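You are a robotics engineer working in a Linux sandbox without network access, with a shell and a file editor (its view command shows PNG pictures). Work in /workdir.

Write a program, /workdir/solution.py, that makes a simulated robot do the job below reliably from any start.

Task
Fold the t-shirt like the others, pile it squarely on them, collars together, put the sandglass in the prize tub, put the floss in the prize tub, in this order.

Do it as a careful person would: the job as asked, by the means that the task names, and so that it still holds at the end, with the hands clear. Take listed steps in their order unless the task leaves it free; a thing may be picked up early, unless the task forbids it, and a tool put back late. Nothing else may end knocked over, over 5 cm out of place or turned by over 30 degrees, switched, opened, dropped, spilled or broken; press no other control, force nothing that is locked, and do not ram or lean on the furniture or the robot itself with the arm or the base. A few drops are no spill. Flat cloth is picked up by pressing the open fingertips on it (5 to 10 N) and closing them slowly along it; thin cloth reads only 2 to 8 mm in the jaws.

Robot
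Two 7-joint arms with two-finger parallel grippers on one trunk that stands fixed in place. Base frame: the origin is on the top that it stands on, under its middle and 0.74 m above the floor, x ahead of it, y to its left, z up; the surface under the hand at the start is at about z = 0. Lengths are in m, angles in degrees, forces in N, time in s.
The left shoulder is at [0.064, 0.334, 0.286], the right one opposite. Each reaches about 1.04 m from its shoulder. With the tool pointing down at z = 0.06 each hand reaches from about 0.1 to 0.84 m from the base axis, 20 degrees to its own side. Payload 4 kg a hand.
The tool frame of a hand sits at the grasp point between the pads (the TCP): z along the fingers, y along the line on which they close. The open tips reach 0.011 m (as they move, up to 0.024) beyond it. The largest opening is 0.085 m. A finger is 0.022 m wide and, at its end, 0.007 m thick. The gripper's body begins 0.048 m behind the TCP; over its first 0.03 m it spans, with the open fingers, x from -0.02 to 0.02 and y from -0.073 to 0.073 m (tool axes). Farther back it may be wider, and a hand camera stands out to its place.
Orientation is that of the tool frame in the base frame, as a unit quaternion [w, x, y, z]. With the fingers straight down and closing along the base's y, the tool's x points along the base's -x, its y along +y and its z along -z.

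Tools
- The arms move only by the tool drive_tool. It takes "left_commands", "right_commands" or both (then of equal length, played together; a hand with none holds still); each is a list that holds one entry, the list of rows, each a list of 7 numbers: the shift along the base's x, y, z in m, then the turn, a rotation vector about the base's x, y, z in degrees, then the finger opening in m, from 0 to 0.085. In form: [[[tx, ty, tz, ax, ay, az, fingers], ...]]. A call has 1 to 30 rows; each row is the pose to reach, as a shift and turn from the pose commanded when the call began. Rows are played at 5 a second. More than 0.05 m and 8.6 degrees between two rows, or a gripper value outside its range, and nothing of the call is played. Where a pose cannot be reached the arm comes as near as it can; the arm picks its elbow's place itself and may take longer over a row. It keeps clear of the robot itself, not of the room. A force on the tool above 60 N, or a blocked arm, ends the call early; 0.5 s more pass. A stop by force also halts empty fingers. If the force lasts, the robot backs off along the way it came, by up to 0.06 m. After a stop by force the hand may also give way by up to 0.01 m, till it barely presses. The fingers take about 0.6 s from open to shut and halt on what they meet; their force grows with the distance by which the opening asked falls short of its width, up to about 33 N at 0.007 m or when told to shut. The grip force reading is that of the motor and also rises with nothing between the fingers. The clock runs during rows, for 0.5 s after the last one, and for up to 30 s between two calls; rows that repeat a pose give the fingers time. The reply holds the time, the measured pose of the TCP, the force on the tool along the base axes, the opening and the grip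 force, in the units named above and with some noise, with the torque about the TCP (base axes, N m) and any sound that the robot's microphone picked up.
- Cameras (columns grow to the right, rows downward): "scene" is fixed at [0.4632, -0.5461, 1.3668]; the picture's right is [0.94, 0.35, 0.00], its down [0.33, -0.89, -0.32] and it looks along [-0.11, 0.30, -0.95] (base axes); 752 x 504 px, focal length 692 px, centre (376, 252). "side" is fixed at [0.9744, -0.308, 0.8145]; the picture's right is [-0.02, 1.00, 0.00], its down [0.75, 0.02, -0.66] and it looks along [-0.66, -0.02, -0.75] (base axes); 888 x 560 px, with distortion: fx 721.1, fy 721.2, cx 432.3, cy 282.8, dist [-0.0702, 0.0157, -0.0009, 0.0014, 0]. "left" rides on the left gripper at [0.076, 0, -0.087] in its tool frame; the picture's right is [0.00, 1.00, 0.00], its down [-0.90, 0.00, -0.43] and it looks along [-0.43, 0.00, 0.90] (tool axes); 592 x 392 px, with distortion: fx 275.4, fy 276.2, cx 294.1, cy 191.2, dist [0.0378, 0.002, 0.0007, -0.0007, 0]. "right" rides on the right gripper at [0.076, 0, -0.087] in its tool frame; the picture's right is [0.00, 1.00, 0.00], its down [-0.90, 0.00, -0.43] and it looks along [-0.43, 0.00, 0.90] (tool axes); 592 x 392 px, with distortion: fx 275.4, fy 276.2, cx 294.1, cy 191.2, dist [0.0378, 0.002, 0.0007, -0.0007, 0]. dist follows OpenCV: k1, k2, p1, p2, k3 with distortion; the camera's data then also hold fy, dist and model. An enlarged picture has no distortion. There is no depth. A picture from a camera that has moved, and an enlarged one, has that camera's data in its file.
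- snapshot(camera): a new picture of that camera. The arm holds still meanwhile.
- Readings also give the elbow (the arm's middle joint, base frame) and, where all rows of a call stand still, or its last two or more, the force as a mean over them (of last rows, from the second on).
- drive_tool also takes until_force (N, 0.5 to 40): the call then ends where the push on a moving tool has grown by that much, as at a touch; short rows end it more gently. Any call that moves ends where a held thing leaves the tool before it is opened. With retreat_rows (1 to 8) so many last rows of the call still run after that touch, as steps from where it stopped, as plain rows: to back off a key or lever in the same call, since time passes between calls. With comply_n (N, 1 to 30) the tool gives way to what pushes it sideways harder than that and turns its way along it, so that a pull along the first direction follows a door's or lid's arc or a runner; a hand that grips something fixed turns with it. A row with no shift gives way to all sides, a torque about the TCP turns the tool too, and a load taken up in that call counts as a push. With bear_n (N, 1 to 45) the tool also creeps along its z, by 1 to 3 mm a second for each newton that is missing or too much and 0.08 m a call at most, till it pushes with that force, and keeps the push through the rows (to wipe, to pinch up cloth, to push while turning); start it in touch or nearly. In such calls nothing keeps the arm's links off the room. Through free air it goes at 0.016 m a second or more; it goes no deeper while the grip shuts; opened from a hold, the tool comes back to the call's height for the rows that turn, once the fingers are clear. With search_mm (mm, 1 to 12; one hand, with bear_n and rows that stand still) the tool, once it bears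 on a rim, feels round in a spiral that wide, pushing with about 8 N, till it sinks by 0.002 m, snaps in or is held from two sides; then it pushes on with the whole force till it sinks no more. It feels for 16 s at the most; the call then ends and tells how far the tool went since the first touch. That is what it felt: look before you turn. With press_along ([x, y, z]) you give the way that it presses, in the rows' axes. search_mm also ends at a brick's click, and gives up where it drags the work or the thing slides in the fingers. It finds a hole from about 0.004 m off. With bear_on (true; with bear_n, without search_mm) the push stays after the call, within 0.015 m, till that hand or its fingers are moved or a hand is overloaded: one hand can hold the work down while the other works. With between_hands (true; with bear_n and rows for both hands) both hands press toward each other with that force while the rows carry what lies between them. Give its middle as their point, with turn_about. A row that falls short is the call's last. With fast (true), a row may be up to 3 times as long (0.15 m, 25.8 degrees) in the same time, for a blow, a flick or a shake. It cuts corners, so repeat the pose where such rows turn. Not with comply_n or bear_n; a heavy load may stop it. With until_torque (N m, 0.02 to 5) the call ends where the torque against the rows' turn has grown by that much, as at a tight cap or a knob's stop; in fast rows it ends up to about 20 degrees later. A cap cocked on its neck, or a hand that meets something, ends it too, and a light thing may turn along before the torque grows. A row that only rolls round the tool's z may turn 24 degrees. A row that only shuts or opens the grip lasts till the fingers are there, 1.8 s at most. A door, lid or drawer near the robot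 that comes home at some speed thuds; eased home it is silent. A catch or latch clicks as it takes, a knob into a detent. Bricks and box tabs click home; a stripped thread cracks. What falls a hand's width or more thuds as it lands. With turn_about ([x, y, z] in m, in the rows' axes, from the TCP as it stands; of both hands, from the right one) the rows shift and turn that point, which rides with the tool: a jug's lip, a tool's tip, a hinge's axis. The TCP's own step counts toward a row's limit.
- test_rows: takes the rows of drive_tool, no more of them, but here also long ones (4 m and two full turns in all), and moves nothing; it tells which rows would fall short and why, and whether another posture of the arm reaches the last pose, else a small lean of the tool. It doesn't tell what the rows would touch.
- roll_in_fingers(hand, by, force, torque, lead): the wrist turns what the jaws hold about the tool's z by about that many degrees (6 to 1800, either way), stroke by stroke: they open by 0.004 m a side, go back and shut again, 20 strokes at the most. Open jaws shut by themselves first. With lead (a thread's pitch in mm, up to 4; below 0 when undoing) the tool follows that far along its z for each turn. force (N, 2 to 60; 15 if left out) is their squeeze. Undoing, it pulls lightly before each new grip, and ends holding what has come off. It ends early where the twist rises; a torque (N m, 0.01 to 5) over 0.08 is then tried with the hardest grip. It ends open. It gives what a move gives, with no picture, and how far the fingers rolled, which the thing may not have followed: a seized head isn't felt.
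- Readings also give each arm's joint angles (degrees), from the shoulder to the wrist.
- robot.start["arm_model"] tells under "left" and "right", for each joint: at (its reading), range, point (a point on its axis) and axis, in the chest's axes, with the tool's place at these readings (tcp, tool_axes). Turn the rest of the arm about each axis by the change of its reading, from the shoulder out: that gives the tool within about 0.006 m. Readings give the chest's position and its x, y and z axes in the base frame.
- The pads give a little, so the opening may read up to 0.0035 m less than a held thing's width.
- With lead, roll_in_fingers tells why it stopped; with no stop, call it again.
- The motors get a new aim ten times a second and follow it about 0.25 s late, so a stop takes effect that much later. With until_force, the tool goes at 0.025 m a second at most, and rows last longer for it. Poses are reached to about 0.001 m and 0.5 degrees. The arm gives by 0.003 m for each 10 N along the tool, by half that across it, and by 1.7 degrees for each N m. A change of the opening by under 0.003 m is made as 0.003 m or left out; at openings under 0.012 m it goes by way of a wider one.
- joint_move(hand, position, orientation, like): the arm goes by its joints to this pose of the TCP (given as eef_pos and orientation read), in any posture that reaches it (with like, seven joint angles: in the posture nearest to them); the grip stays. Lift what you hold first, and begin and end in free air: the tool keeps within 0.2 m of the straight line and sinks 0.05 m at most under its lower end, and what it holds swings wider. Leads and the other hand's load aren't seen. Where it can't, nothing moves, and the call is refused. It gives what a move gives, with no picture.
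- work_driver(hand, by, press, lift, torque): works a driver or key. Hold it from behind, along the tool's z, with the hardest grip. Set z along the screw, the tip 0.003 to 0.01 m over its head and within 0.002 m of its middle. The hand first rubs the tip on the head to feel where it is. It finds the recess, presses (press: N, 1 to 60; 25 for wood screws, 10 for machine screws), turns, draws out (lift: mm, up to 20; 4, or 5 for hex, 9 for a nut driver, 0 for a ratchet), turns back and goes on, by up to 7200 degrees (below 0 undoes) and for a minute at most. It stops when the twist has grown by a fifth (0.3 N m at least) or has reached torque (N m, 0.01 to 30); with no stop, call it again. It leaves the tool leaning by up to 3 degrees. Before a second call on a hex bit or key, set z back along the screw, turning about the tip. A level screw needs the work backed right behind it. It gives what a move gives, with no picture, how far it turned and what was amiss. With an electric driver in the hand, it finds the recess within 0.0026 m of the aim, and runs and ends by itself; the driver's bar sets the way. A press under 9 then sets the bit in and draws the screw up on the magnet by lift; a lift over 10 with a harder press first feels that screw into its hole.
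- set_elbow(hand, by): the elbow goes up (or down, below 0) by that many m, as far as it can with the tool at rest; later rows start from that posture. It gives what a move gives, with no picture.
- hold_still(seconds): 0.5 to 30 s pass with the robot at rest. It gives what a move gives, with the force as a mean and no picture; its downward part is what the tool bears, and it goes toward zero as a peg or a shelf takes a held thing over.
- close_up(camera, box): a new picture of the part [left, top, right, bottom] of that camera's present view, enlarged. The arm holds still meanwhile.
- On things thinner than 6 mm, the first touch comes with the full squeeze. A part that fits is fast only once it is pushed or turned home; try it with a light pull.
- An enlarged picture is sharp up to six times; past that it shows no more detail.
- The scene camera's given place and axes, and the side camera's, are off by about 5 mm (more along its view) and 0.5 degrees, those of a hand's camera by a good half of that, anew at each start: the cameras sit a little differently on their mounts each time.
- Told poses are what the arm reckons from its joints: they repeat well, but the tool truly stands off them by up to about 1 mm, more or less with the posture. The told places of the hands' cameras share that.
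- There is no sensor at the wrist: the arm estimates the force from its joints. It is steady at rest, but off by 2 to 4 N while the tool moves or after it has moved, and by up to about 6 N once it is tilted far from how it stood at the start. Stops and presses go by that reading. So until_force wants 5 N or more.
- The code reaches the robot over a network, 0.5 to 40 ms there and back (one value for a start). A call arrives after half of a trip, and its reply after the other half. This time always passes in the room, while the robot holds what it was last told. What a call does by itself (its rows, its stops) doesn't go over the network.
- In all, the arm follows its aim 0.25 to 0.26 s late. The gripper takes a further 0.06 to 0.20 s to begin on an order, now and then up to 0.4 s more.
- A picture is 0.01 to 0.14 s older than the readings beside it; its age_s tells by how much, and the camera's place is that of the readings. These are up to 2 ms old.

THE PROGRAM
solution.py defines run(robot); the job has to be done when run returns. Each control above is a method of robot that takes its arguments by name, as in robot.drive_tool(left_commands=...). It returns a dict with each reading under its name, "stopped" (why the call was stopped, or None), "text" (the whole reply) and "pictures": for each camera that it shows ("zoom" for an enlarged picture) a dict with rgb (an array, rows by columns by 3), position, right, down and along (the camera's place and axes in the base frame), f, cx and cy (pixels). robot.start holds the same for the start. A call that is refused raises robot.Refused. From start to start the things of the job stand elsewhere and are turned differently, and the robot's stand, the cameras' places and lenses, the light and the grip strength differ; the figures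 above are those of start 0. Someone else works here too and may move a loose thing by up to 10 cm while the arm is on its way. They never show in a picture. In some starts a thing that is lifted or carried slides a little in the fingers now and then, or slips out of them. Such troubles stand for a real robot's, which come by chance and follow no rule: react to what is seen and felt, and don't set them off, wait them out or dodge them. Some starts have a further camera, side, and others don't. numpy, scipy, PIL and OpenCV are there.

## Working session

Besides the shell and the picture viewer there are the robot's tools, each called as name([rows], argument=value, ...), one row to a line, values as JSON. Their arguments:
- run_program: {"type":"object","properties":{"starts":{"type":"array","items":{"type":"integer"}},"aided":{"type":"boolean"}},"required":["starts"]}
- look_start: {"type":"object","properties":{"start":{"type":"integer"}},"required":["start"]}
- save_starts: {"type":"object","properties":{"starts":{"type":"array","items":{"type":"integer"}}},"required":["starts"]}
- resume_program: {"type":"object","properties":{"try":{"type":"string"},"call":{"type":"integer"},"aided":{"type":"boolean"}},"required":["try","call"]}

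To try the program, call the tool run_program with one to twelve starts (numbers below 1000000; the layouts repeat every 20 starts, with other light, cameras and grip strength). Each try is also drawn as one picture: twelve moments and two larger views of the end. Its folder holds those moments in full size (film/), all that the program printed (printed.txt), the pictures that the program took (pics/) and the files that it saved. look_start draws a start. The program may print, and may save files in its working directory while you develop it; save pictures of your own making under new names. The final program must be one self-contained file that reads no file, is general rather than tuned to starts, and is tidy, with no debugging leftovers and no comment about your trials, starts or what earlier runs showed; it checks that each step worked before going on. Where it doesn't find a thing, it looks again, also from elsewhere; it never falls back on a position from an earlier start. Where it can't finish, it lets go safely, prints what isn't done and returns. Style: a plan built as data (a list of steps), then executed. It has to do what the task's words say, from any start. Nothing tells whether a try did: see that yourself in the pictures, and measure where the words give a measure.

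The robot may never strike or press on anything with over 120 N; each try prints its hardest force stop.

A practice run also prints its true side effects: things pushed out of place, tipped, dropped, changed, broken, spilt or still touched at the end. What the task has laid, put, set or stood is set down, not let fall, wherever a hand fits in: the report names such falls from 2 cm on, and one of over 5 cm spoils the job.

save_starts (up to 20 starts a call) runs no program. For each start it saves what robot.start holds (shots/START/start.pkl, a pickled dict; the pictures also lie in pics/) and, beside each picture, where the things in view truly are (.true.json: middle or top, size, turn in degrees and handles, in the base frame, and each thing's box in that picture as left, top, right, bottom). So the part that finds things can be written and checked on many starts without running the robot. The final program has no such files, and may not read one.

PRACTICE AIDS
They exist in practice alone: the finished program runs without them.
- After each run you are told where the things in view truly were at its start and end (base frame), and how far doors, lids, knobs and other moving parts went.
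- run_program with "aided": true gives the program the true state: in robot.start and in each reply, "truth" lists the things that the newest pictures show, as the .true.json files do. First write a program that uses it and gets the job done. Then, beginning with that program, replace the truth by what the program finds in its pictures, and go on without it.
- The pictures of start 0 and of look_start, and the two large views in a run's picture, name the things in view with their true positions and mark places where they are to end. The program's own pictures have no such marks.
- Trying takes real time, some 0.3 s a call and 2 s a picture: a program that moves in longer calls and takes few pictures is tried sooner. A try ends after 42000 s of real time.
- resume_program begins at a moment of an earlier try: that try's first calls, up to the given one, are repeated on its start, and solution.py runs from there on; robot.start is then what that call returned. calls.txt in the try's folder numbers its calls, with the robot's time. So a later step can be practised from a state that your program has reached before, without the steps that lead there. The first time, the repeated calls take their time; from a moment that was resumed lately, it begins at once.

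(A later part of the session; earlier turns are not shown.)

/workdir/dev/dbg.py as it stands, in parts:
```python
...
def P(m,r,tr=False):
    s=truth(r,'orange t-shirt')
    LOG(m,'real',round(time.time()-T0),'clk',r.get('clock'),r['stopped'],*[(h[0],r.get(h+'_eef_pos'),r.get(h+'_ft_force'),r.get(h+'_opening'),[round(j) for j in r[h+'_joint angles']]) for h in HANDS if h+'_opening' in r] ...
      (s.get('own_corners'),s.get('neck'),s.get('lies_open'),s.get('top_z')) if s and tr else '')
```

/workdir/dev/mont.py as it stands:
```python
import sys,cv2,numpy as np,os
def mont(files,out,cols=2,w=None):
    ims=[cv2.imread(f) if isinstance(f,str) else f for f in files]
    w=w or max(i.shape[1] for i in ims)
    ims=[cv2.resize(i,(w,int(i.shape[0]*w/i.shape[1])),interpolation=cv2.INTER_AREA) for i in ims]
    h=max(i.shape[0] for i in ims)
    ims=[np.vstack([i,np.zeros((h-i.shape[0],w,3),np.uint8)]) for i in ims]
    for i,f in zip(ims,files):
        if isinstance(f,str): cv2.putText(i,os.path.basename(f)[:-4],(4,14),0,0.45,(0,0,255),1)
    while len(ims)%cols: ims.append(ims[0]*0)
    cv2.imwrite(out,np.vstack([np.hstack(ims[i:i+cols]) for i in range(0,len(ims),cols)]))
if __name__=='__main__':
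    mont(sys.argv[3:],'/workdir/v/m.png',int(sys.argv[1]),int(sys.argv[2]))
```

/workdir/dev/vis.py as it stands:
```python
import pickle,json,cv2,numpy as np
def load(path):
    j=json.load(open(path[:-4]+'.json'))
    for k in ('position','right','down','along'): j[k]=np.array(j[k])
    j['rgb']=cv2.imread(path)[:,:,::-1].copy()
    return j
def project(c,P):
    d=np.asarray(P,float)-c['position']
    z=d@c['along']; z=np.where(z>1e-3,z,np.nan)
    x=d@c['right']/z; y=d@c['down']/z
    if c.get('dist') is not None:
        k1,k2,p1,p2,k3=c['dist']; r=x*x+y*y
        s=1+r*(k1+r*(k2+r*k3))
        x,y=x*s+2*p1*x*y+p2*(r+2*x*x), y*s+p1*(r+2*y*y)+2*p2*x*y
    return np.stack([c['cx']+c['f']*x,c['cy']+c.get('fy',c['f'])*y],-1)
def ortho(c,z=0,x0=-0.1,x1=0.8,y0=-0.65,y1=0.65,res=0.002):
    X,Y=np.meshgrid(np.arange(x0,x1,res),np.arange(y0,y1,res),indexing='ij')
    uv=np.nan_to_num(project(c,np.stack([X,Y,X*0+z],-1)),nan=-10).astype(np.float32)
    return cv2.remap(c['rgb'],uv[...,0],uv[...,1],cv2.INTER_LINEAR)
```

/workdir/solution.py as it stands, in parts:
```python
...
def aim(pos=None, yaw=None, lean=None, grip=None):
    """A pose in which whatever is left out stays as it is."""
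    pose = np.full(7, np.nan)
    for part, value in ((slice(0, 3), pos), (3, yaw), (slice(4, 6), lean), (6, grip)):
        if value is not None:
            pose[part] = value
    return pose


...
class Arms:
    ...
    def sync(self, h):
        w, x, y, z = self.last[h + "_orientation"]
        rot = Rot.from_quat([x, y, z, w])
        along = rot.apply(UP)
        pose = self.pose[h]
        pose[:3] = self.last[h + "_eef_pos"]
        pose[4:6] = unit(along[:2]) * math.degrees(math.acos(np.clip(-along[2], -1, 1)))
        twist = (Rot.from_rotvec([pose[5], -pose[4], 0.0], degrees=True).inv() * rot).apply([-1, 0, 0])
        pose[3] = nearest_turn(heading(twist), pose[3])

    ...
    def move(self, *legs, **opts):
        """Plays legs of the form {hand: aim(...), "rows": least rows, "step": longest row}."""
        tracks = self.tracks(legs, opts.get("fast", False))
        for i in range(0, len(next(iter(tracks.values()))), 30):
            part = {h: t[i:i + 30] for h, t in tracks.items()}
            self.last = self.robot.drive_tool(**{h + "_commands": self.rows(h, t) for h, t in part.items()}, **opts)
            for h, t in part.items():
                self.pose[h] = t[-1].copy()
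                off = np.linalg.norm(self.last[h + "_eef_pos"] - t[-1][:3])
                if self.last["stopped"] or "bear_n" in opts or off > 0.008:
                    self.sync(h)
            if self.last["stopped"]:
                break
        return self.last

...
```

View /workdir/v/m.png

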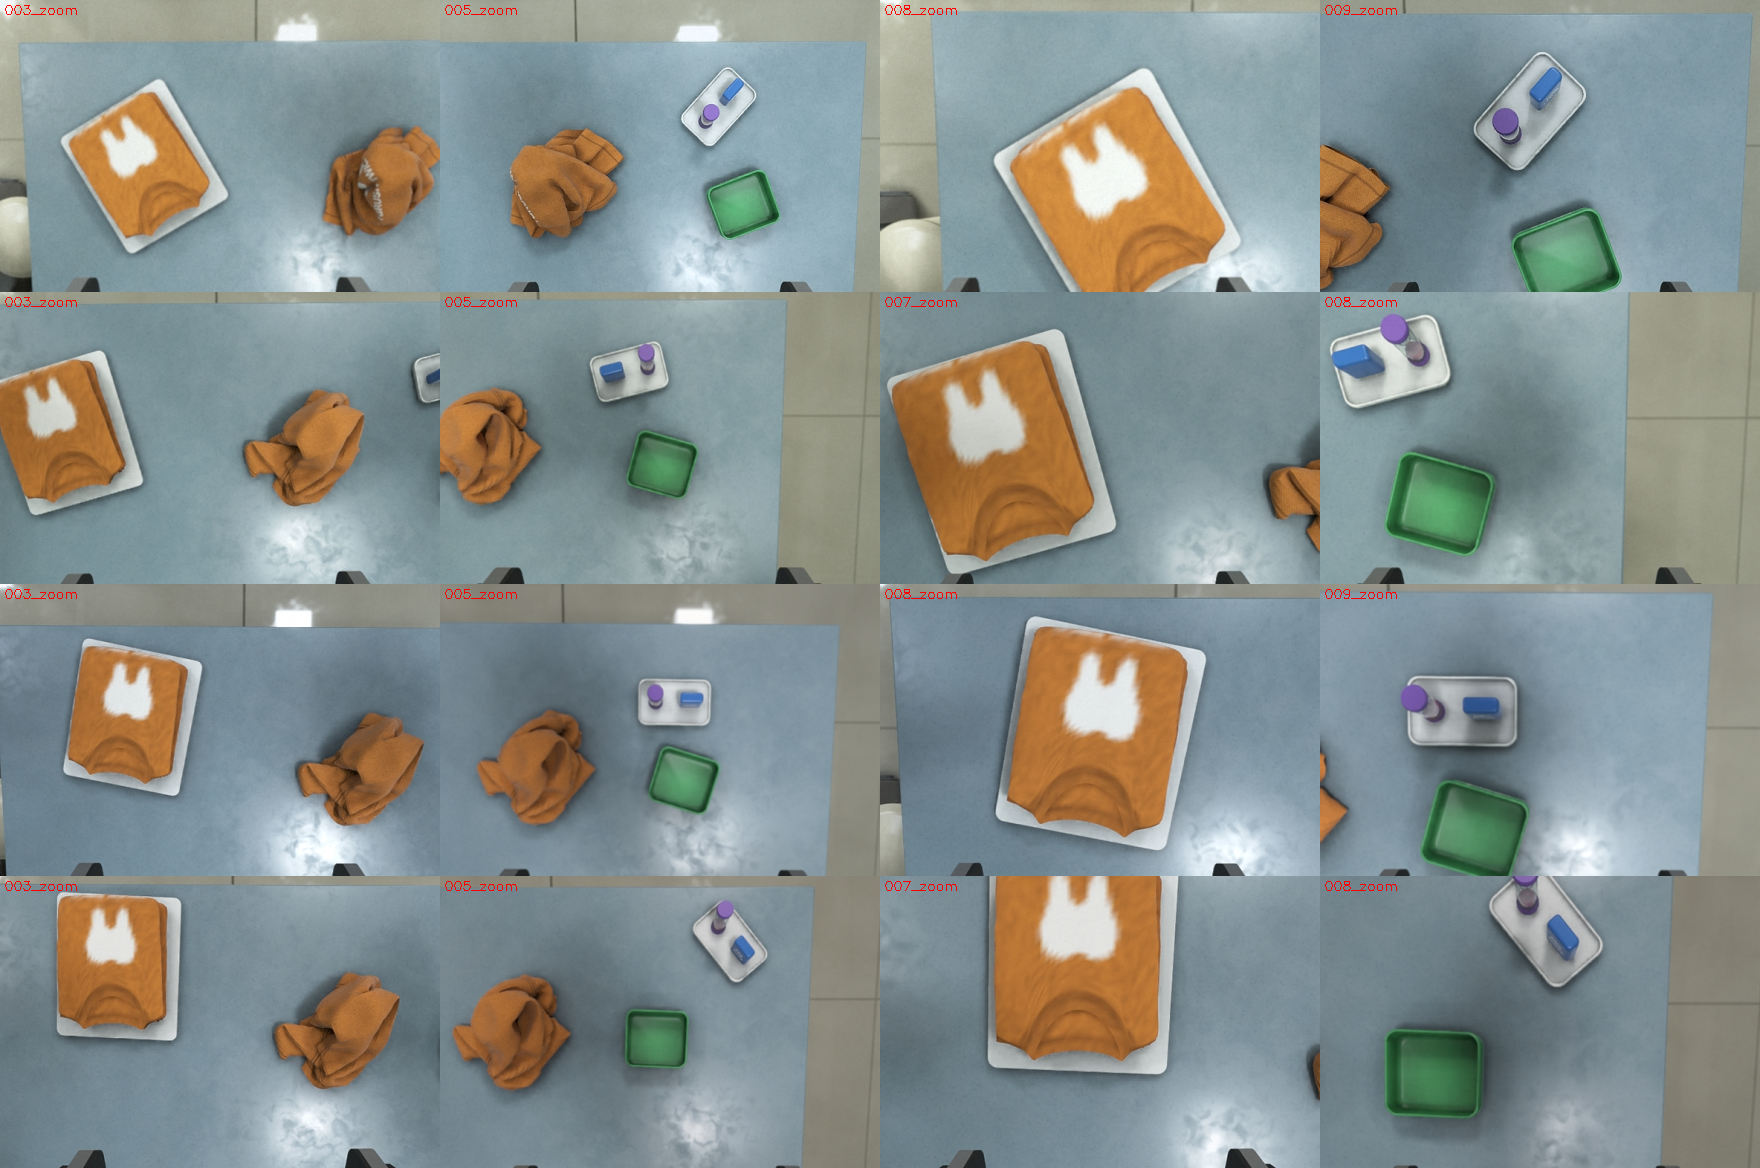

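```bash
cd /workdir; cat > dev/base.py <<'EOF'
"""Spreads and folds a crumpled t-shirt, piles it, and puts the sandglass and the floss in the prize tub."""
import itertools
import math
from dataclasses import dataclass

import cv2
import numpy as np
from scipy import ndimage, optimize
from scipy.spatial.transform import Rotation

HANDS = ("left", "right")
SIDE = {"left": 1, "right": -1}
OTHER = {"left": "right", "right": "left"}
SHOULDER = {"left": np.array([0.06, 0.33, 0.286]), "right": np.array([0.06, -0.33, 0.286])}
UPPER_ARM, FOREARM, WRIST_TO_TCP = 0.421, 0.314, 0.31
CAMERA_ON_TOOL = np.array([0.076, 0.0, -0.087])
OPEN = 0.085
UP = np.array([0.0, 0.0, 1.0])


class Trouble(Exception):
    """A step did not go as planned."""


# ---------------------------------------------------------------- geometry

def norm(v):
    return np.linalg.norm(v, axis=-1)


def unit(v):
    v = np.asarray(v, float)
    return v / np.maximum(norm(v), 1e-9)[..., None]


def heading(v):
    return math.degrees(math.atan2(v[1], v[0]))


def toward(angle):
    return np.stack([np.cos(np.radians(angle)), np.sin(np.radians(angle))], -1)


def leftward(v):
    return np.stack([-v[..., 1], v[..., 0]], -1)


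def wrap(angle, period=360.0):
    return (angle + period / 2) % period - period / 2


def at(xy, z):
    xy = np.asarray(xy, float)
    return np.concatenate([xy[..., :2], np.broadcast_to(z, xy.shape[:-1])[..., None]], -1)


def outline_points(corners, spacing):
    corners = np.asarray(corners, float)
    return np.vstack([np.linspace(p, q, max(1, round(norm(q - p) / spacing)), endpoint=False)
                      for p, q in zip(corners, np.roll(corners, -1, 0))])


def rectangle(x0, x1, y0, y1):
    return np.array([(x0, y0), (x1, y0), (x1, y1), (x0, y1)])


@dataclass
class Frame:
    """A place and a heading on the table."""
    origin: np.ndarray
    angle: float

    def world(self, local):
        u, local = toward(self.angle), np.asarray(local, float)
        return self.origin + local[..., :1] * u + local[..., 1:2] * leftward(u)

    def local(self, world):
        u, d = toward(self.angle), np.asarray(world, float)[..., :2] - self.origin
        return np.stack([d @ u, d @ leftward(u)], -1)


# ---------------------------------------------------------------- reach
# A pose is [x, y, z, yaw, lean_x, lean_y, opening]: fingers down, turned by yaw (never wrapped, so that it
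# follows the wrist's roll), then the tips swung toward the lean vector by its length in degrees.

def aim(pos=None, yaw=None, lean=None, grip=None):
    """A pose in which whatever is left out stays as it is."""
    pose = np.full(7, np.nan)
    for part, value in ((slice(0, 3), pos), (3, yaw), (slice(4, 6), lean), (6, grip)):
        if value is not None:
            pose[part] = value
    return pose


def swing(lean):
    return Rotation.from_rotvec([lean[1], -lean[0], 0.0], degrees=True)


def tool_rotation(pose):
    return swing(pose[4:6]) * Rotation.from_euler("yz", [180, pose[3]], degrees=True)


def outward(hand, pos):
    return heading(np.asarray(pos[:2]) - SHOULDER[hand][:2])


def skeleton(hand, tcp, lean):
    """Elbow, wrist and tool direction of an arm with its elbow up."""
    tilt = np.radians(norm(lean))
    tool = at(unit(lean) * np.sin(tilt)[..., None], -np.cos(tilt))
    wrist = tcp - WRIST_TO_TCP * tool
    span = np.clip(norm(wrist - SHOULDER[hand]), 0.15, UPPER_ARM + FOREARM - 1e-3)[..., None]
    along = unit(wrist - SHOULDER[hand])
    foot = (UPPER_ARM ** 2 - FOREARM ** 2 + span ** 2) / (2 * span)
    rise = unit(UP - along * along[..., 2:]) * np.sqrt(np.maximum(UPPER_ARM ** 2 - foot ** 2, 0))
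    return SHOULDER[hand] + along * foot + rise, wrist, tool


def strain(hand, tcp, lean=(0.0, 0.0)):
    """By about how many metres a pose lies outside the arm's easy reach."""
    elbow, wrist, tool = skeleton(hand, np.asarray(tcp, float), np.asarray(lean, float))
    span = norm(wrist - SHOULDER[hand])
    bend = np.degrees(np.arccos(np.clip((unit(wrist - elbow) * tool).sum(-1), -1, 1)))
    return np.maximum(0.265 - span, 0) + np.maximum(span - 0.70, 0) + 0.003 * np.maximum(bend - 108, 0)


def least_lean(hand, tcp, direction=None, wish=(0.0, 0.0), most=70):
    """The lean nearest to the wish, varied along one direction, that brings a place into easy reach."""
    direction = outward(hand, tcp) if direction is None else direction
    change = np.arange(-most, most + 1.0)
    leans = np.asarray(wish) + change[:, None] * toward(direction)
    return leans[np.argmin(strain(hand, tcp, leans) + 2e-4 * np.abs(change))]


def easy(hand, tcp, yaw=None, grip=None, wish=(0.0, 0.0)):
    return aim(tcp, yaw, least_lean(hand, tcp, wish=wish), grip)


def arm_gap(left_tcp, right_tcp):
    """The least distance between the middle lines of the two arms, with the fingers down."""
    chains = []
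    for hand, tcp in zip(HANDS, (left_tcp, right_tcp)):
        elbow, wrist, _ = skeleton(hand, tcp, np.zeros(2))
        joints = [SHOULDER[hand] + 0 * tcp, elbow, wrist, tcp]
        chains.append(np.stack([p + (q - p) * k for p, q in zip(joints, joints[1:]) for k in (0, 0.33, 0.67)], -2))
    return norm(chains[0][..., :, None, :] - chains[1][..., None, :, :]).min((-1, -2))


def best_yaw(hand, yaw, stations, period=180.0):
    """The equivalent yaw that keeps the wrist farthest from its stop at all (place, added turn) stations."""
    options = yaw % period + period * np.arange(-2, 2 + 720 // period)
    off = [np.abs(options + turn - outward(hand, pos) - 180) for pos, turn in stations]
    return float(options[np.argmin(np.max(off, 0))])


def tip_reach(opening):
    """How far the fingertips stand beyond the TCP."""
    return 0.024 - 0.057 * (1 - math.sqrt(1 - (opening / 0.114 - 0.104) ** 2))


# ---------------------------------------------------------------- motion

class Arms:
    """Plays absolute poses through drive_tool and keeps track of what was commanded."""

    def __init__(self, robot):
        self.robot, self.last, self.pose = robot, robot.start, {}
        for hand in HANDS:
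            opening = self.opening(hand)
            self.pose[hand] = aim(grip=min(OPEN, opening) if opening > 0.015 else 0.0)
            self.sync(hand, anew=True)

    def opening(self, hand):
        return self.last[hand + "_opening"]

    def position(self, hand):
        return np.array(self.last[hand + "_eef_pos"], float)

    def sync(self, hand, anew=False):
        w, x, y, z = self.last[hand + "_orientation"]
        rotation, pose = Rotation.from_quat([x, y, z, w]), self.pose[hand]
        tool = rotation.apply(UP)
        pose[:3] = self.position(hand)
        pose[4:6] = unit(tool[:2]) * math.degrees(math.acos(np.clip(-tool[2], -1, 1)))
        if anew:
            pose[3] = outward(hand, pose) + 180 - SIDE[hand] * self.last[hand + "_joint angles"][6]
        pose[3] += wrap(heading((swing(pose[4:6]).inv() * rotation).apply([-1, 0, 0])) - pose[3])

    def rows(self, hand, track):
        start = self.pose[hand]
        back = tool_rotation(start).inv()
        return [[np.r_[p[:3] - start[:3], (tool_rotation(p) * back).as_rotvec(degrees=True), p[6]].tolist()
                 for p in track]]

    def tracks(self, legs, fast):
        now = {h: self.pose[h].copy() for h in HANDS if any(h in leg for leg in legs)}
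        tracks = {h: [] for h in now}
        longest, widest = (0.12, 20.0) if fast else (0.045, 7.0)
        for leg in legs:
            goal = {h: np.where(np.isnan(leg.get(h, aim())), now[h], leg.get(h, aim())) for h in now}
            count = max(leg.get("rows", 1), *(
                math.ceil(max(norm((goal[h] - now[h])[:3]) / min(longest, leg.get("step", longest)),
                              norm((goal[h] - now[h])[3:6]) / widest)) for h in now))
            for h in now:
                track = np.linspace(now[h], goal[h], count + 1)[1:]
                track[:, 6] = goal[h][6]
                tracks[h].extend(track)
            now = goal
        return tracks

    def move(self, *legs, fast=False, **options):
        """Plays legs of the form {hand: pose, "rows": least rows, "step": longest row}; tells if it got there."""
        tracks, arrived = self.tracks(legs, fast), True
        if fast:
            options["fast"] = True
        for first in range(0, len(next(iter(tracks.values()))), 30):
            part = {h: track[first:first + 30] for h, track in tracks.items()}
            self.last = self.robot.drive_tool(**{h + "_commands": self.rows(h, t) for h, t in part.items()}, **options)
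            arrived = not self.last["stopped"]
            for hand, track in part.items():
                self.pose[hand] = track[-1].copy()
                short = norm(self.position(hand) - track[-1][:3]) > 0.012
                if short or self.last["stopped"] or "bear_n" in options:
                    self.sync(hand)
                arrived = arrived and not short
            if self.last["stopped"]:
                break
        return arrived

    def repose(self, hand, pose):
        """Takes an empty hand to a pose by its joints, into the plain elbow-up posture."""
        x, y, z, w = tool_rotation(pose).as_quat()
        out = outward(hand, pose)
        like = [-SIDE[hand] * out, 20, 0, 80, 0, 80, SIDE[hand] * (180 + out - pose[3])]
        try:
            self.last = self.robot.joint_move(hand=hand, position=pose[:3].tolist(), orientation=[w, x, y, z], like=like)
        except self.robot.Refused:
            return
        self.sync(hand, anew=True)

    def travel(self, goals):
        """Takes empty hands through free air to full poses, mending an awkward posture on the way."""
        arrived = self.move(goals, fast=True)
        for hand, pose in goals.items():
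            joints = self.last[hand + "_joint angles"]
            askew = abs(joints[2]) > 50 or abs(joints[6]) > 172
            if askew or norm(self.position(hand) - pose[:3]) > 0.012:
                self.repose(hand, pose)
                arrived = False
        return arrived or self.move(goals, fast=True)


EOF
cat > dev/see.py <<'EOF'
# ---------------------------------------------------------------- top views
# A top view is the table seen from straight above: rows run along x, columns along y.

RES = 0.001
MAP_CORNER, MAP_SHAPE = np.array([0.0, -0.75]), (850, 1500)
CLEAR_BOX = [106, 0, 482, 226]      # the part of a hand camera's picture that open fingers leave free


def to_cell(xy):
    return (np.asarray(xy)[..., :2] - MAP_CORNER) / RES


def to_table(cell):
    return np.asarray(cell) * RES + MAP_CORNER


def sample(image, xy, order=0):
    return ndimage.map_coordinates(image, np.moveaxis(to_cell(xy), -1, 0), order=order, mode="nearest")


def painted(polygon):
    mask = np.zeros(MAP_SHAPE, np.uint8)
    cv2.fillPoly(mask, [np.round(to_cell(polygon)[:, ::-1]).astype(np.int32)], 1)
    return mask > 0


def distance_to(mask):
    return cv2.distanceTransform((~mask).astype(np.uint8), cv2.DIST_L2, 5) * RES


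def points_of(mask):
    return to_table(np.argwhere(mask))


def area_of(mask):
    return np.count_nonzero(mask) * RES ** 2


def contour_of(mask):
    contours = cv2.findContours(mask.astype(np.uint8), cv2.RETR_EXTERNAL, cv2.CHAIN_APPROX_NONE)[0]
    return to_table(max(contours, key=cv2.contourArea)[:, 0, ::-1])


def blobs(mask, least_area):
    """The connected parts of a mask, largest first."""
    count, labels, stats, _ = cv2.connectedComponentsWithStats(mask.astype(np.uint8))
    order = sorted(range(1, count), key=lambda k: -stats[k, cv2.CC_STAT_AREA])
    return [labels == k for k in order if stats[k, cv2.CC_STAT_AREA] * RES ** 2 >= least_area]


def enclosing_box(points):
    """The least rectangle round some points: its frame, x along the long side, and its two sides."""
    (x, y), (a, b), angle = cv2.minAreaRect(np.asarray(points, np.float32) * 1000)
    return Frame(np.array([x, y]) / 1000, angle if a >= b else angle + 90), max(a, b) / 1000, min(a, b) / 1000


def top_view(pictures, z=0.0):
    """Maps enlarged pictures onto the level z; gives colours and where they are known. Earlier pictures win."""
    rgb, seen = np.zeros(MAP_SHAPE + (3,), np.uint8), np.zeros(MAP_SHAPE, bool)
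    for p in pictures:
        lens = np.array([[p["f"], 0, p["cx"]], [0, p["f"], p["cy"]], [0, 0, 1]])
        plane = np.column_stack([[0, RES, 0], [RES, 0, 0], at(MAP_CORNER, z) - p["position"]])
        warp = lens @ np.array([p["right"], p["down"], p["along"]]) @ plane
        layer, inside = (cv2.warpPerspective(image, warp, MAP_SHAPE[::-1], flags=cv2.INTER_LINEAR | cv2.WARP_INVERSE_MAP)
                         for image in (p["rgb"], np.full(p["rgb"].shape[:2], 255, np.uint8)))
        new = (inside == 255) & ~seen
        rgb[new], seen = layer[new], seen | new
    return rgb, seen


def channels(rgb):
    return cv2.split(cv2.GaussianBlur(rgb, (0, 0), 1.0).astype(np.float32))


def orange(rgb):
    r, g, b = channels(rgb)
    return (r - b > 0.17 * (r + g + b) + 4) & (r > 1.17 * g) & (g > 0.3 * r)


def green(rgb):
    r, g, b = channels(rgb)
    return (g > 1.3 * r + 4) & (g > 1.15 * b + 4)


def purple(rgb):
    r, g, b = channels(rgb)
    return (r > 1.12 * g + 3) & (b > 1.35 * g + 3)


def blue(rgb):
    r, g, b = channels(rgb)
    return (b > 1.85 * r + 5) & (b > 1.32 * g + 3) & (g > 1.15 * r)


def filled(mask):
    return painted(contour_of(mask))


EOF
python3 - <<'EOF'
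import sys,glob,json; sys.path.insert(0,'dev')
exec(open('dev/base.py').read()+open('dev/see.py').read())
from vis import load
from mont import mont
ims=[]
for s in [20,21,22,23,25,27,30,32,33,34,37,39]:
    z=[load(f) for f in sorted(glob.glob(f'runs/007_start{s}/pics/*zoom.png'))]
    rgb,seen=top_view(z[:2],0.02)
    o=rgb.copy()
    for f,c in ((orange,(255,255,0)),(green,(0,255,255)),(purple,(255,0,255)),(blue,(255,0,0))):
        m=f(rgb); o[m]=c
        print(f.__name__,[round(area_of(b)*1e4,1) for b in blobs(m,1e-5)][:5],end=' ')
    print()
    ims.append(o[200:,100:1400,::-1])
mont(ims,'v/m.png',3,520)
EOF
```

```text
orange [np.float64(327.1), np.float64(262.8), np.float64(0.5)] green [np.float64(114.6)] purple [np.float64(5.6)] blue [np.float64(6.7)] 
orange [np.float64(343.2), np.float64(277.8)] green [np.float64(112.6)] purple [np.float64(6.0)] blue [np.float64(6.8)] 
orange [np.float64(315.1), np.float64(282.5)] green [np.float64(115.7)] purple [np.float64(6.1)] blue [np.float64(6.3)] 
orange [np.float64(328.0), np.float64(265.6)] green [np.float64(115.3)] purple [np.float64(5.6)] blue [np.float64(6.9)] 
orange [np.float64(348.0), np.float64(278.7)] green [np.float64(113.3)] purple [np.float64(6.1)] blue [np.float64(6.3)] 
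orange [np.float64(330.2), np.float64(266.4)] green [np.float64(112.0)] purple [np.float64(5.8)] blue [np.float64(5.8)] 
orange [np.float64(336.5), np.float64(281.7)] green [np.float64(113.6)] purple [np.float64(6.2), np.float64(0.2)] blue [np.float64(6.1)] 
orange [np.float64(332.6), np.float64(290.0)] green [np.float64(94.1)] purple [] blue [np.float64(8.3)] 
orange [np.float64(325.9), np.float64(265.9)] green [np.float64(102.4)] purple [np.float64(5.4)] blue [np.float64(7.0)] 
orange [np.float64(338.6), np.float64(271.0)] green [np.float64(112.5)] purple [np.float64(5.0)] blue [np.float64(7.1)] 
orange [np.float64(341.3), np.float64(263.0)] green [np.float64(117.9)] purple [np.float64(5.9)] blue [np.float64(6.3)] 
orange [np.float64(341.5), np.float64(271.0)] green [np.float64(113.1)] purple [np.float64(6.1), np.float64(0.3)] blue [np.float64(6.6)] 
```

View /workdir/v/m.png

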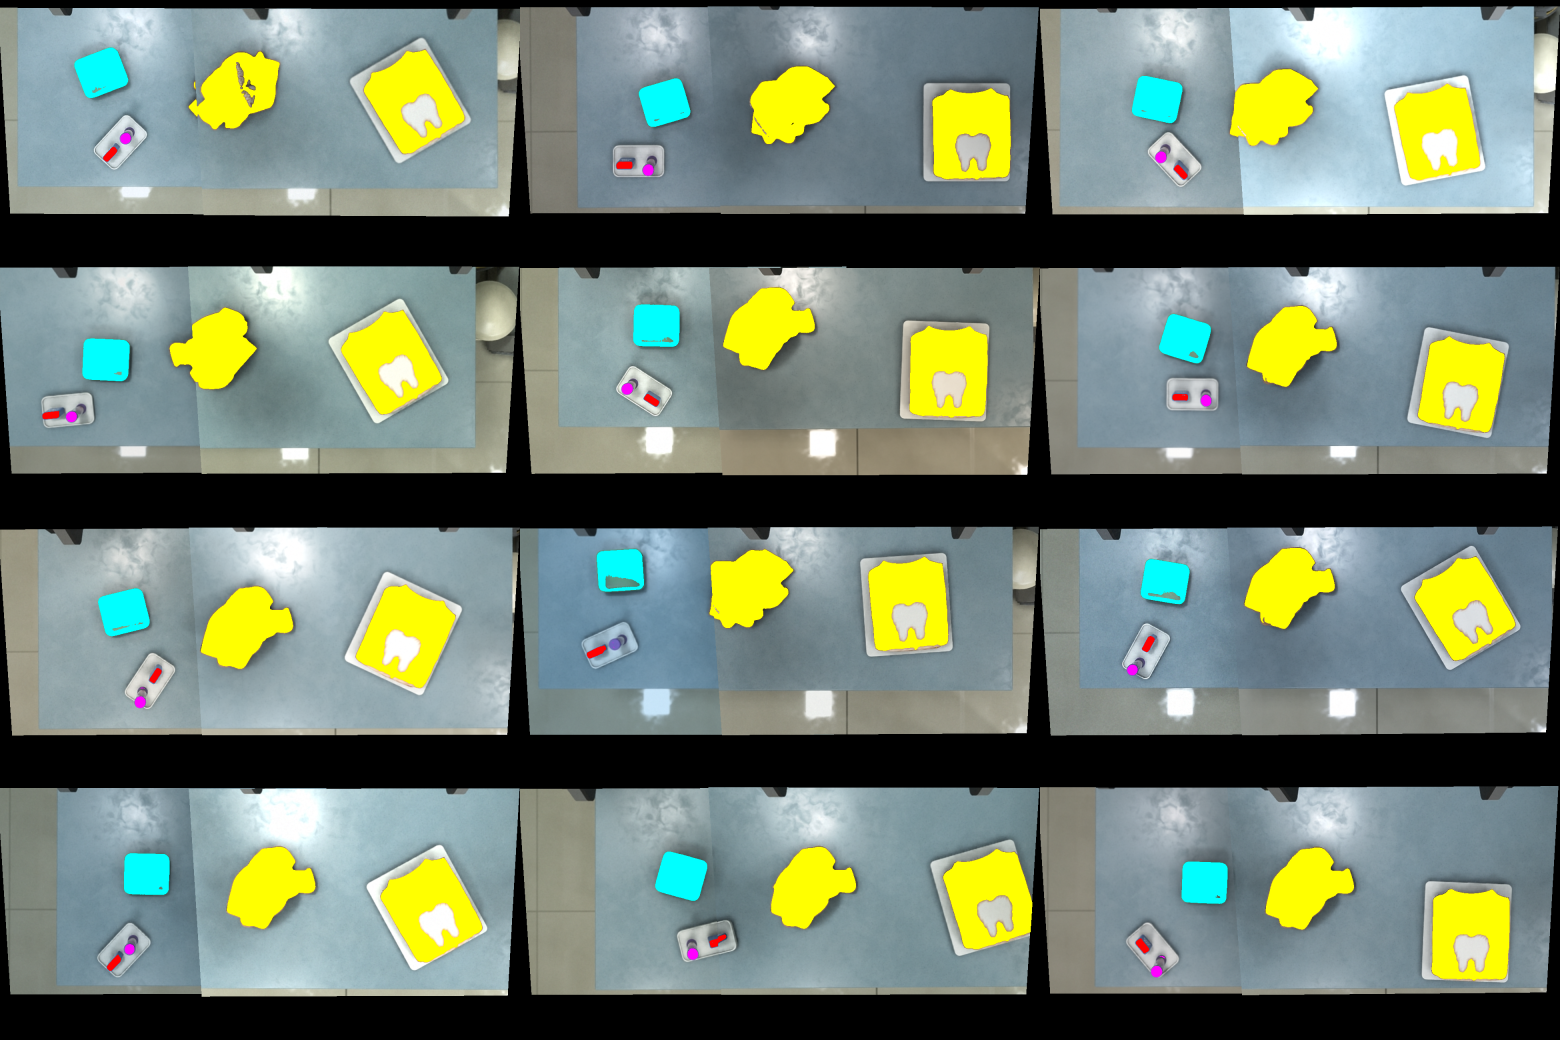

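```bash
cd /workdir; ls; ls dev runs | head -100; cat dev/base.py
```

```text
dev
pics
runs
shots
solution.py
start0
v
dev:
base.py
dbg.py
e1.py
e2.py
e3.py
e4.py
e5.py
kin.py
mk.sh
mont.py
see.py
vis.py

runs:
002_start9
003_start9
004_start9
005_start0
005_start1
005_start3
005_start7
006_start0
006_start1
006_start2
006_start3
006_start5
006_start6
006_start7
006_start8
007_start20
007_start21
007_start22
007_start23
007_start25
007_start27
007_start30
007_start32
007_start33
007_start34
007_start37
007_start39
"""Spreads and folds a crumpled t-shirt, piles it, and puts the sandglass and the floss in the prize tub."""
import itertools
import math
from dataclasses import dataclass

import cv2
import numpy as np
from scipy import ndimage, optimize
from scipy.spatial.transform import Rotation

HANDS = ("left", "right")
SIDE = {"left": 1, "right": -1}
OTHER = {"left": "right", "right": "left"}
SHOULDER = {"left": np.array([0.06, 0.33, 0.286]), "right": np.array([0.06, -0.33, 0.286])}
UPPER_ARM, FOREARM, WRIST_TO_TCP = 0.421, 0.314, 0.31
CAMERA_ON_TOOL = np.array([0.076, 0.0, -0.087])
OPEN = 0.085
UP = np.array([0.0, 0.0, 1.0])


class Trouble(Exception):
    """A step did not go as planned."""


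# ---------------------------------------------------------------- geometry

def norm(v):
    return np.linalg.norm(v, axis=-1)


def unit(v):
    v = np.asarray(v, float)
    return v / np.maximum(norm(v), 1e-9)[..., None]


def heading(v):
    return math.degrees(math.atan2(v[1], v[0]))


def toward(angle):
    return np.stack([np.cos(np.radians(angle)), np.sin(np.radians(angle))], -1)


def leftward(v):
    return np.stack([-v[..., 1], v[..., 0]], -1)


def wrap(angle, period=360.0):
    return (angle + period / 2) % period - period / 2


def at(xy, z):
    xy = np.asarray(xy, float)
    return np.concatenate([xy[..., :2], np.broadcast_to(z, xy.shape[:-1])[..., None]], -1)


def outline_points(corners, spacing):
    corners = np.asarray(corners, float)
    return np.vstack([np.linspace(p, q, max(1, round(norm(q - p) / spacing)), endpoint=False)
                      for p, q in zip(corners, np.roll(corners, -1, 0))])


def rectangle(x0, x1, y0, y1):
    return np.array([(x0, y0), (x1, y0), (x1, y1), (x0, y1)])


@dataclass
class Frame:
    """A place and a heading on the table."""
    origin: np.ndarray
    angle: float

    def world(self, local):
        u, local = toward(self.angle), np.asarray(local, float)
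        return self.origin + local[..., :1] * u + local[..., 1:2] * leftward(u)

    def local(self, world):
        u, d = toward(self.angle), np.asarray(world, float)[..., :2] - self.origin
        return np.stack([d @ u, d @ leftward(u)], -1)


# ---------------------------------------------------------------- reach
# A pose is [x, y, z, yaw, lean_x, lean_y, opening]: fingers down, turned by yaw (never wrapped, so that it
# follows the wrist's roll), then the tips swung toward the lean vector by its length in degrees.

def aim(pos=None, yaw=None, lean=None, grip=None):
    """A pose in which whatever is left out stays as it is."""
    pose = np.full(7, np.nan)
    for part, value in ((slice(0, 3), pos), (3, yaw), (slice(4, 6), lean), (6, grip)):
        if value is not None:
            pose[part] = value
    return pose


def swing(lean):
    return Rotation.from_rotvec([lean[1], -lean[0], 0.0], degrees=True)


def tool_rotation(pose):
    return swing(pose[4:6]) * Rotation.from_euler("yz", [180, pose[3]], degrees=True)


def outward(hand, pos):
    return heading(np.asarray(pos[:2]) - SHOULDER[hand][:2])


def skeleton(hand, tcp, lean):
    """Elbow, wrist and tool direction of an arm with its elbow up."""
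    tilt = np.radians(norm(lean))
    tool = at(unit(lean) * np.sin(tilt)[..., None], -np.cos(tilt))
    wrist = tcp - WRIST_TO_TCP * tool
    span = np.clip(norm(wrist - SHOULDER[hand]), 0.15, UPPER_ARM + FOREARM - 1e-3)[..., None]
    along = unit(wrist - SHOULDER[hand])
    foot = (UPPER_ARM ** 2 - FOREARM ** 2 + span ** 2) / (2 * span)
    rise = unit(UP - along * along[..., 2:]) * np.sqrt(np.maximum(UPPER_ARM ** 2 - foot ** 2, 0))
    return SHOULDER[hand] + along * foot + rise, wrist, tool


def strain(hand, tcp, lean=(0.0, 0.0)):
    """By about how many metres a pose lies outside the arm's easy reach."""
    elbow, wrist, tool = skeleton(hand, np.asarray(tcp, float), np.asarray(lean, float))
    span = norm(wrist - SHOULDER[hand])
    bend = np.degrees(np.arccos(np.clip((unit(wrist - elbow) * tool).sum(-1), -1, 1)))
    return np.maximum(0.265 - span, 0) + np.maximum(span - 0.70, 0) + 0.003 * np.maximum(bend - 108, 0)


def least_lean(hand, tcp, direction=None, wish=(0.0, 0.0), most=70):
    """The lean nearest to the wish, varied along one direction, that brings a place into easy reach."""
    direction = outward(hand, tcp) if direction is None else direction
    change = np.arange(-most, most + 1.0)
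    leans = np.asarray(wish) + change[:, None] * toward(direction)
    return leans[np.argmin(strain(hand, tcp, leans) + 2e-4 * np.abs(change))]


def easy(hand, tcp, yaw=None, grip=None, wish=(0.0, 0.0)):
    return aim(tcp, yaw, least_lean(hand, tcp, wish=wish), grip)


def arm_gap(left_tcp, right_tcp):
    """The least distance between the middle lines of the two arms, with the fingers down."""
    chains = []
    for hand, tcp in zip(HANDS, (left_tcp, right_tcp)):
        elbow, wrist, _ = skeleton(hand, tcp, np.zeros(2))
        joints = [SHOULDER[hand] + 0 * tcp, elbow, wrist, tcp]
        chains.append(np.stack([p + (q - p) * k for p, q in zip(joints, joints[1:]) for k in (0, 0.33, 0.67)], -2))
    return norm(chains[0][..., :, None, :] - chains[1][..., None, :, :]).min((-1, -2))


def best_yaw(hand, yaw, stations, period=180.0):
    """The equivalent yaw that keeps the wrist farthest from its stop at all (place, added turn) stations."""
    options = yaw % period + period * np.arange(-2, 2 + 720 // period)
    off = [np.abs(options + turn - outward(hand, pos) - 180) for pos, turn in stations]
    return float(options[np.argmin(np.max(off, 0))])


def tip_reach(opening):
    """How far the fingertips stand beyond the TCP."""
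    return 0.024 - 0.057 * (1 - math.sqrt(1 - (opening / 0.114 - 0.104) ** 2))


# ---------------------------------------------------------------- motion

class Arms:
    """Plays absolute poses through drive_tool and keeps track of what was commanded."""

    def __init__(self, robot):
        self.robot, self.last, self.pose = robot, robot.start, {}
        for hand in HANDS:
            opening = self.opening(hand)
            self.pose[hand] = aim(grip=min(OPEN, opening) if opening > 0.015 else 0.0)
            self.sync(hand, anew=True)

    def opening(self, hand):
        return self.last[hand + "_opening"]

    def position(self, hand):
        return np.array(self.last[hand + "_eef_pos"], float)

    def sync(self, hand, anew=False):
        w, x, y, z = self.last[hand + "_orientation"]
        rotation, pose = Rotation.from_quat([x, y, z, w]), self.pose[hand]
        tool = rotation.apply(UP)
        pose[:3] = self.position(hand)
        pose[4:6] = unit(tool[:2]) * math.degrees(math.acos(np.clip(-tool[2], -1, 1)))
        if anew:
            pose[3] = outward(hand, pose) + 180 - SIDE[hand] * self.last[hand + "_joint angles"][6]
        pose[3] += wrap(heading((swing(pose[4:6]).inv() * rotation).apply([-1, 0, 0])) - pose[3])

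    def rows(self, hand, track):
        start = self.pose[hand]
        back = tool_rotation(start).inv()
        return [[np.r_[p[:3] - start[:3], (tool_rotation(p) * back).as_rotvec(degrees=True), p[6]].tolist()
                 for p in track]]

    def tracks(self, legs, fast):
        now = {h: self.pose[h].copy() for h in HANDS if any(h in leg for leg in legs)}
        tracks = {h: [] for h in now}
        longest, widest = (0.12, 20.0) if fast else (0.045, 7.0)
        for leg in legs:
            goal = {h: np.where(np.isnan(leg.get(h, aim())), now[h], leg.get(h, aim())) for h in now}
            count = max(leg.get("rows", 1), *(
                math.ceil(max(norm((goal[h] - now[h])[:3]) / min(longest, leg.get("step", longest)),
                              norm((goal[h] - now[h])[3:6]) / widest)) for h in now))
            for h in now:
                track = np.linspace(now[h], goal[h], count + 1)[1:]
                track[:, 6] = goal[h][6]
                tracks[h].extend(track)
            now = goal
        return tracks

    def move(self, *legs, fast=False, **options):
        """Plays legs of the form {hand: pose, "rows": least rows, "step": longest row}; tells if it got there."""
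        tracks, arrived = self.tracks(legs, fast), True
        if fast:
            options["fast"] = True
        for first in range(0, len(next(iter(tracks.values()))), 30):
            part = {h: track[first:first + 30] for h, track in tracks.items()}
            self.last = self.robot.drive_tool(**{h + "_commands": self.rows(h, t) for h, t in part.items()}, **options)
            arrived = not self.last["stopped"]
            for hand, track in part.items():
                self.pose[hand] = track[-1].copy()
                short = norm(self.position(hand) - track[-1][:3]) > 0.012
                if short or self.last["stopped"] or "bear_n" in options:
                    self.sync(hand)
                arrived = arrived and not short
            if self.last["stopped"]:
                break
        return arrived

    def repose(self, hand, pose):
        """Takes an empty hand to a pose by its joints, into the plain elbow-up posture."""
        x, y, z, w = tool_rotation(pose).as_quat()
        out = outward(hand, pose)
        like = [-SIDE[hand] * out, 20, 0, 80, 0, 80, SIDE[hand] * (180 + out - pose[3])]
        try:
            self.last = self.robot.joint_move(hand=hand, position=pose[:3].tolist(), orientation=[w, x, y, z], like=like)
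        except self.robot.Refused:
            return
        self.sync(hand, anew=True)

    def travel(self, goals):
        """Takes empty hands through free air to full poses, mending an awkward posture on the way."""
        arrived = self.move(goals, fast=True)
        for hand, pose in goals.items():
            joints = self.last[hand + "_joint angles"]
            askew = abs(joints[2]) > 50 or abs(joints[6]) > 172
            if askew or norm(self.position(hand) - pose[:3]) > 0.012:
                self.repose(hand, pose)
                arrived = False
        return arrived or self.move(goals, fast=True)
```

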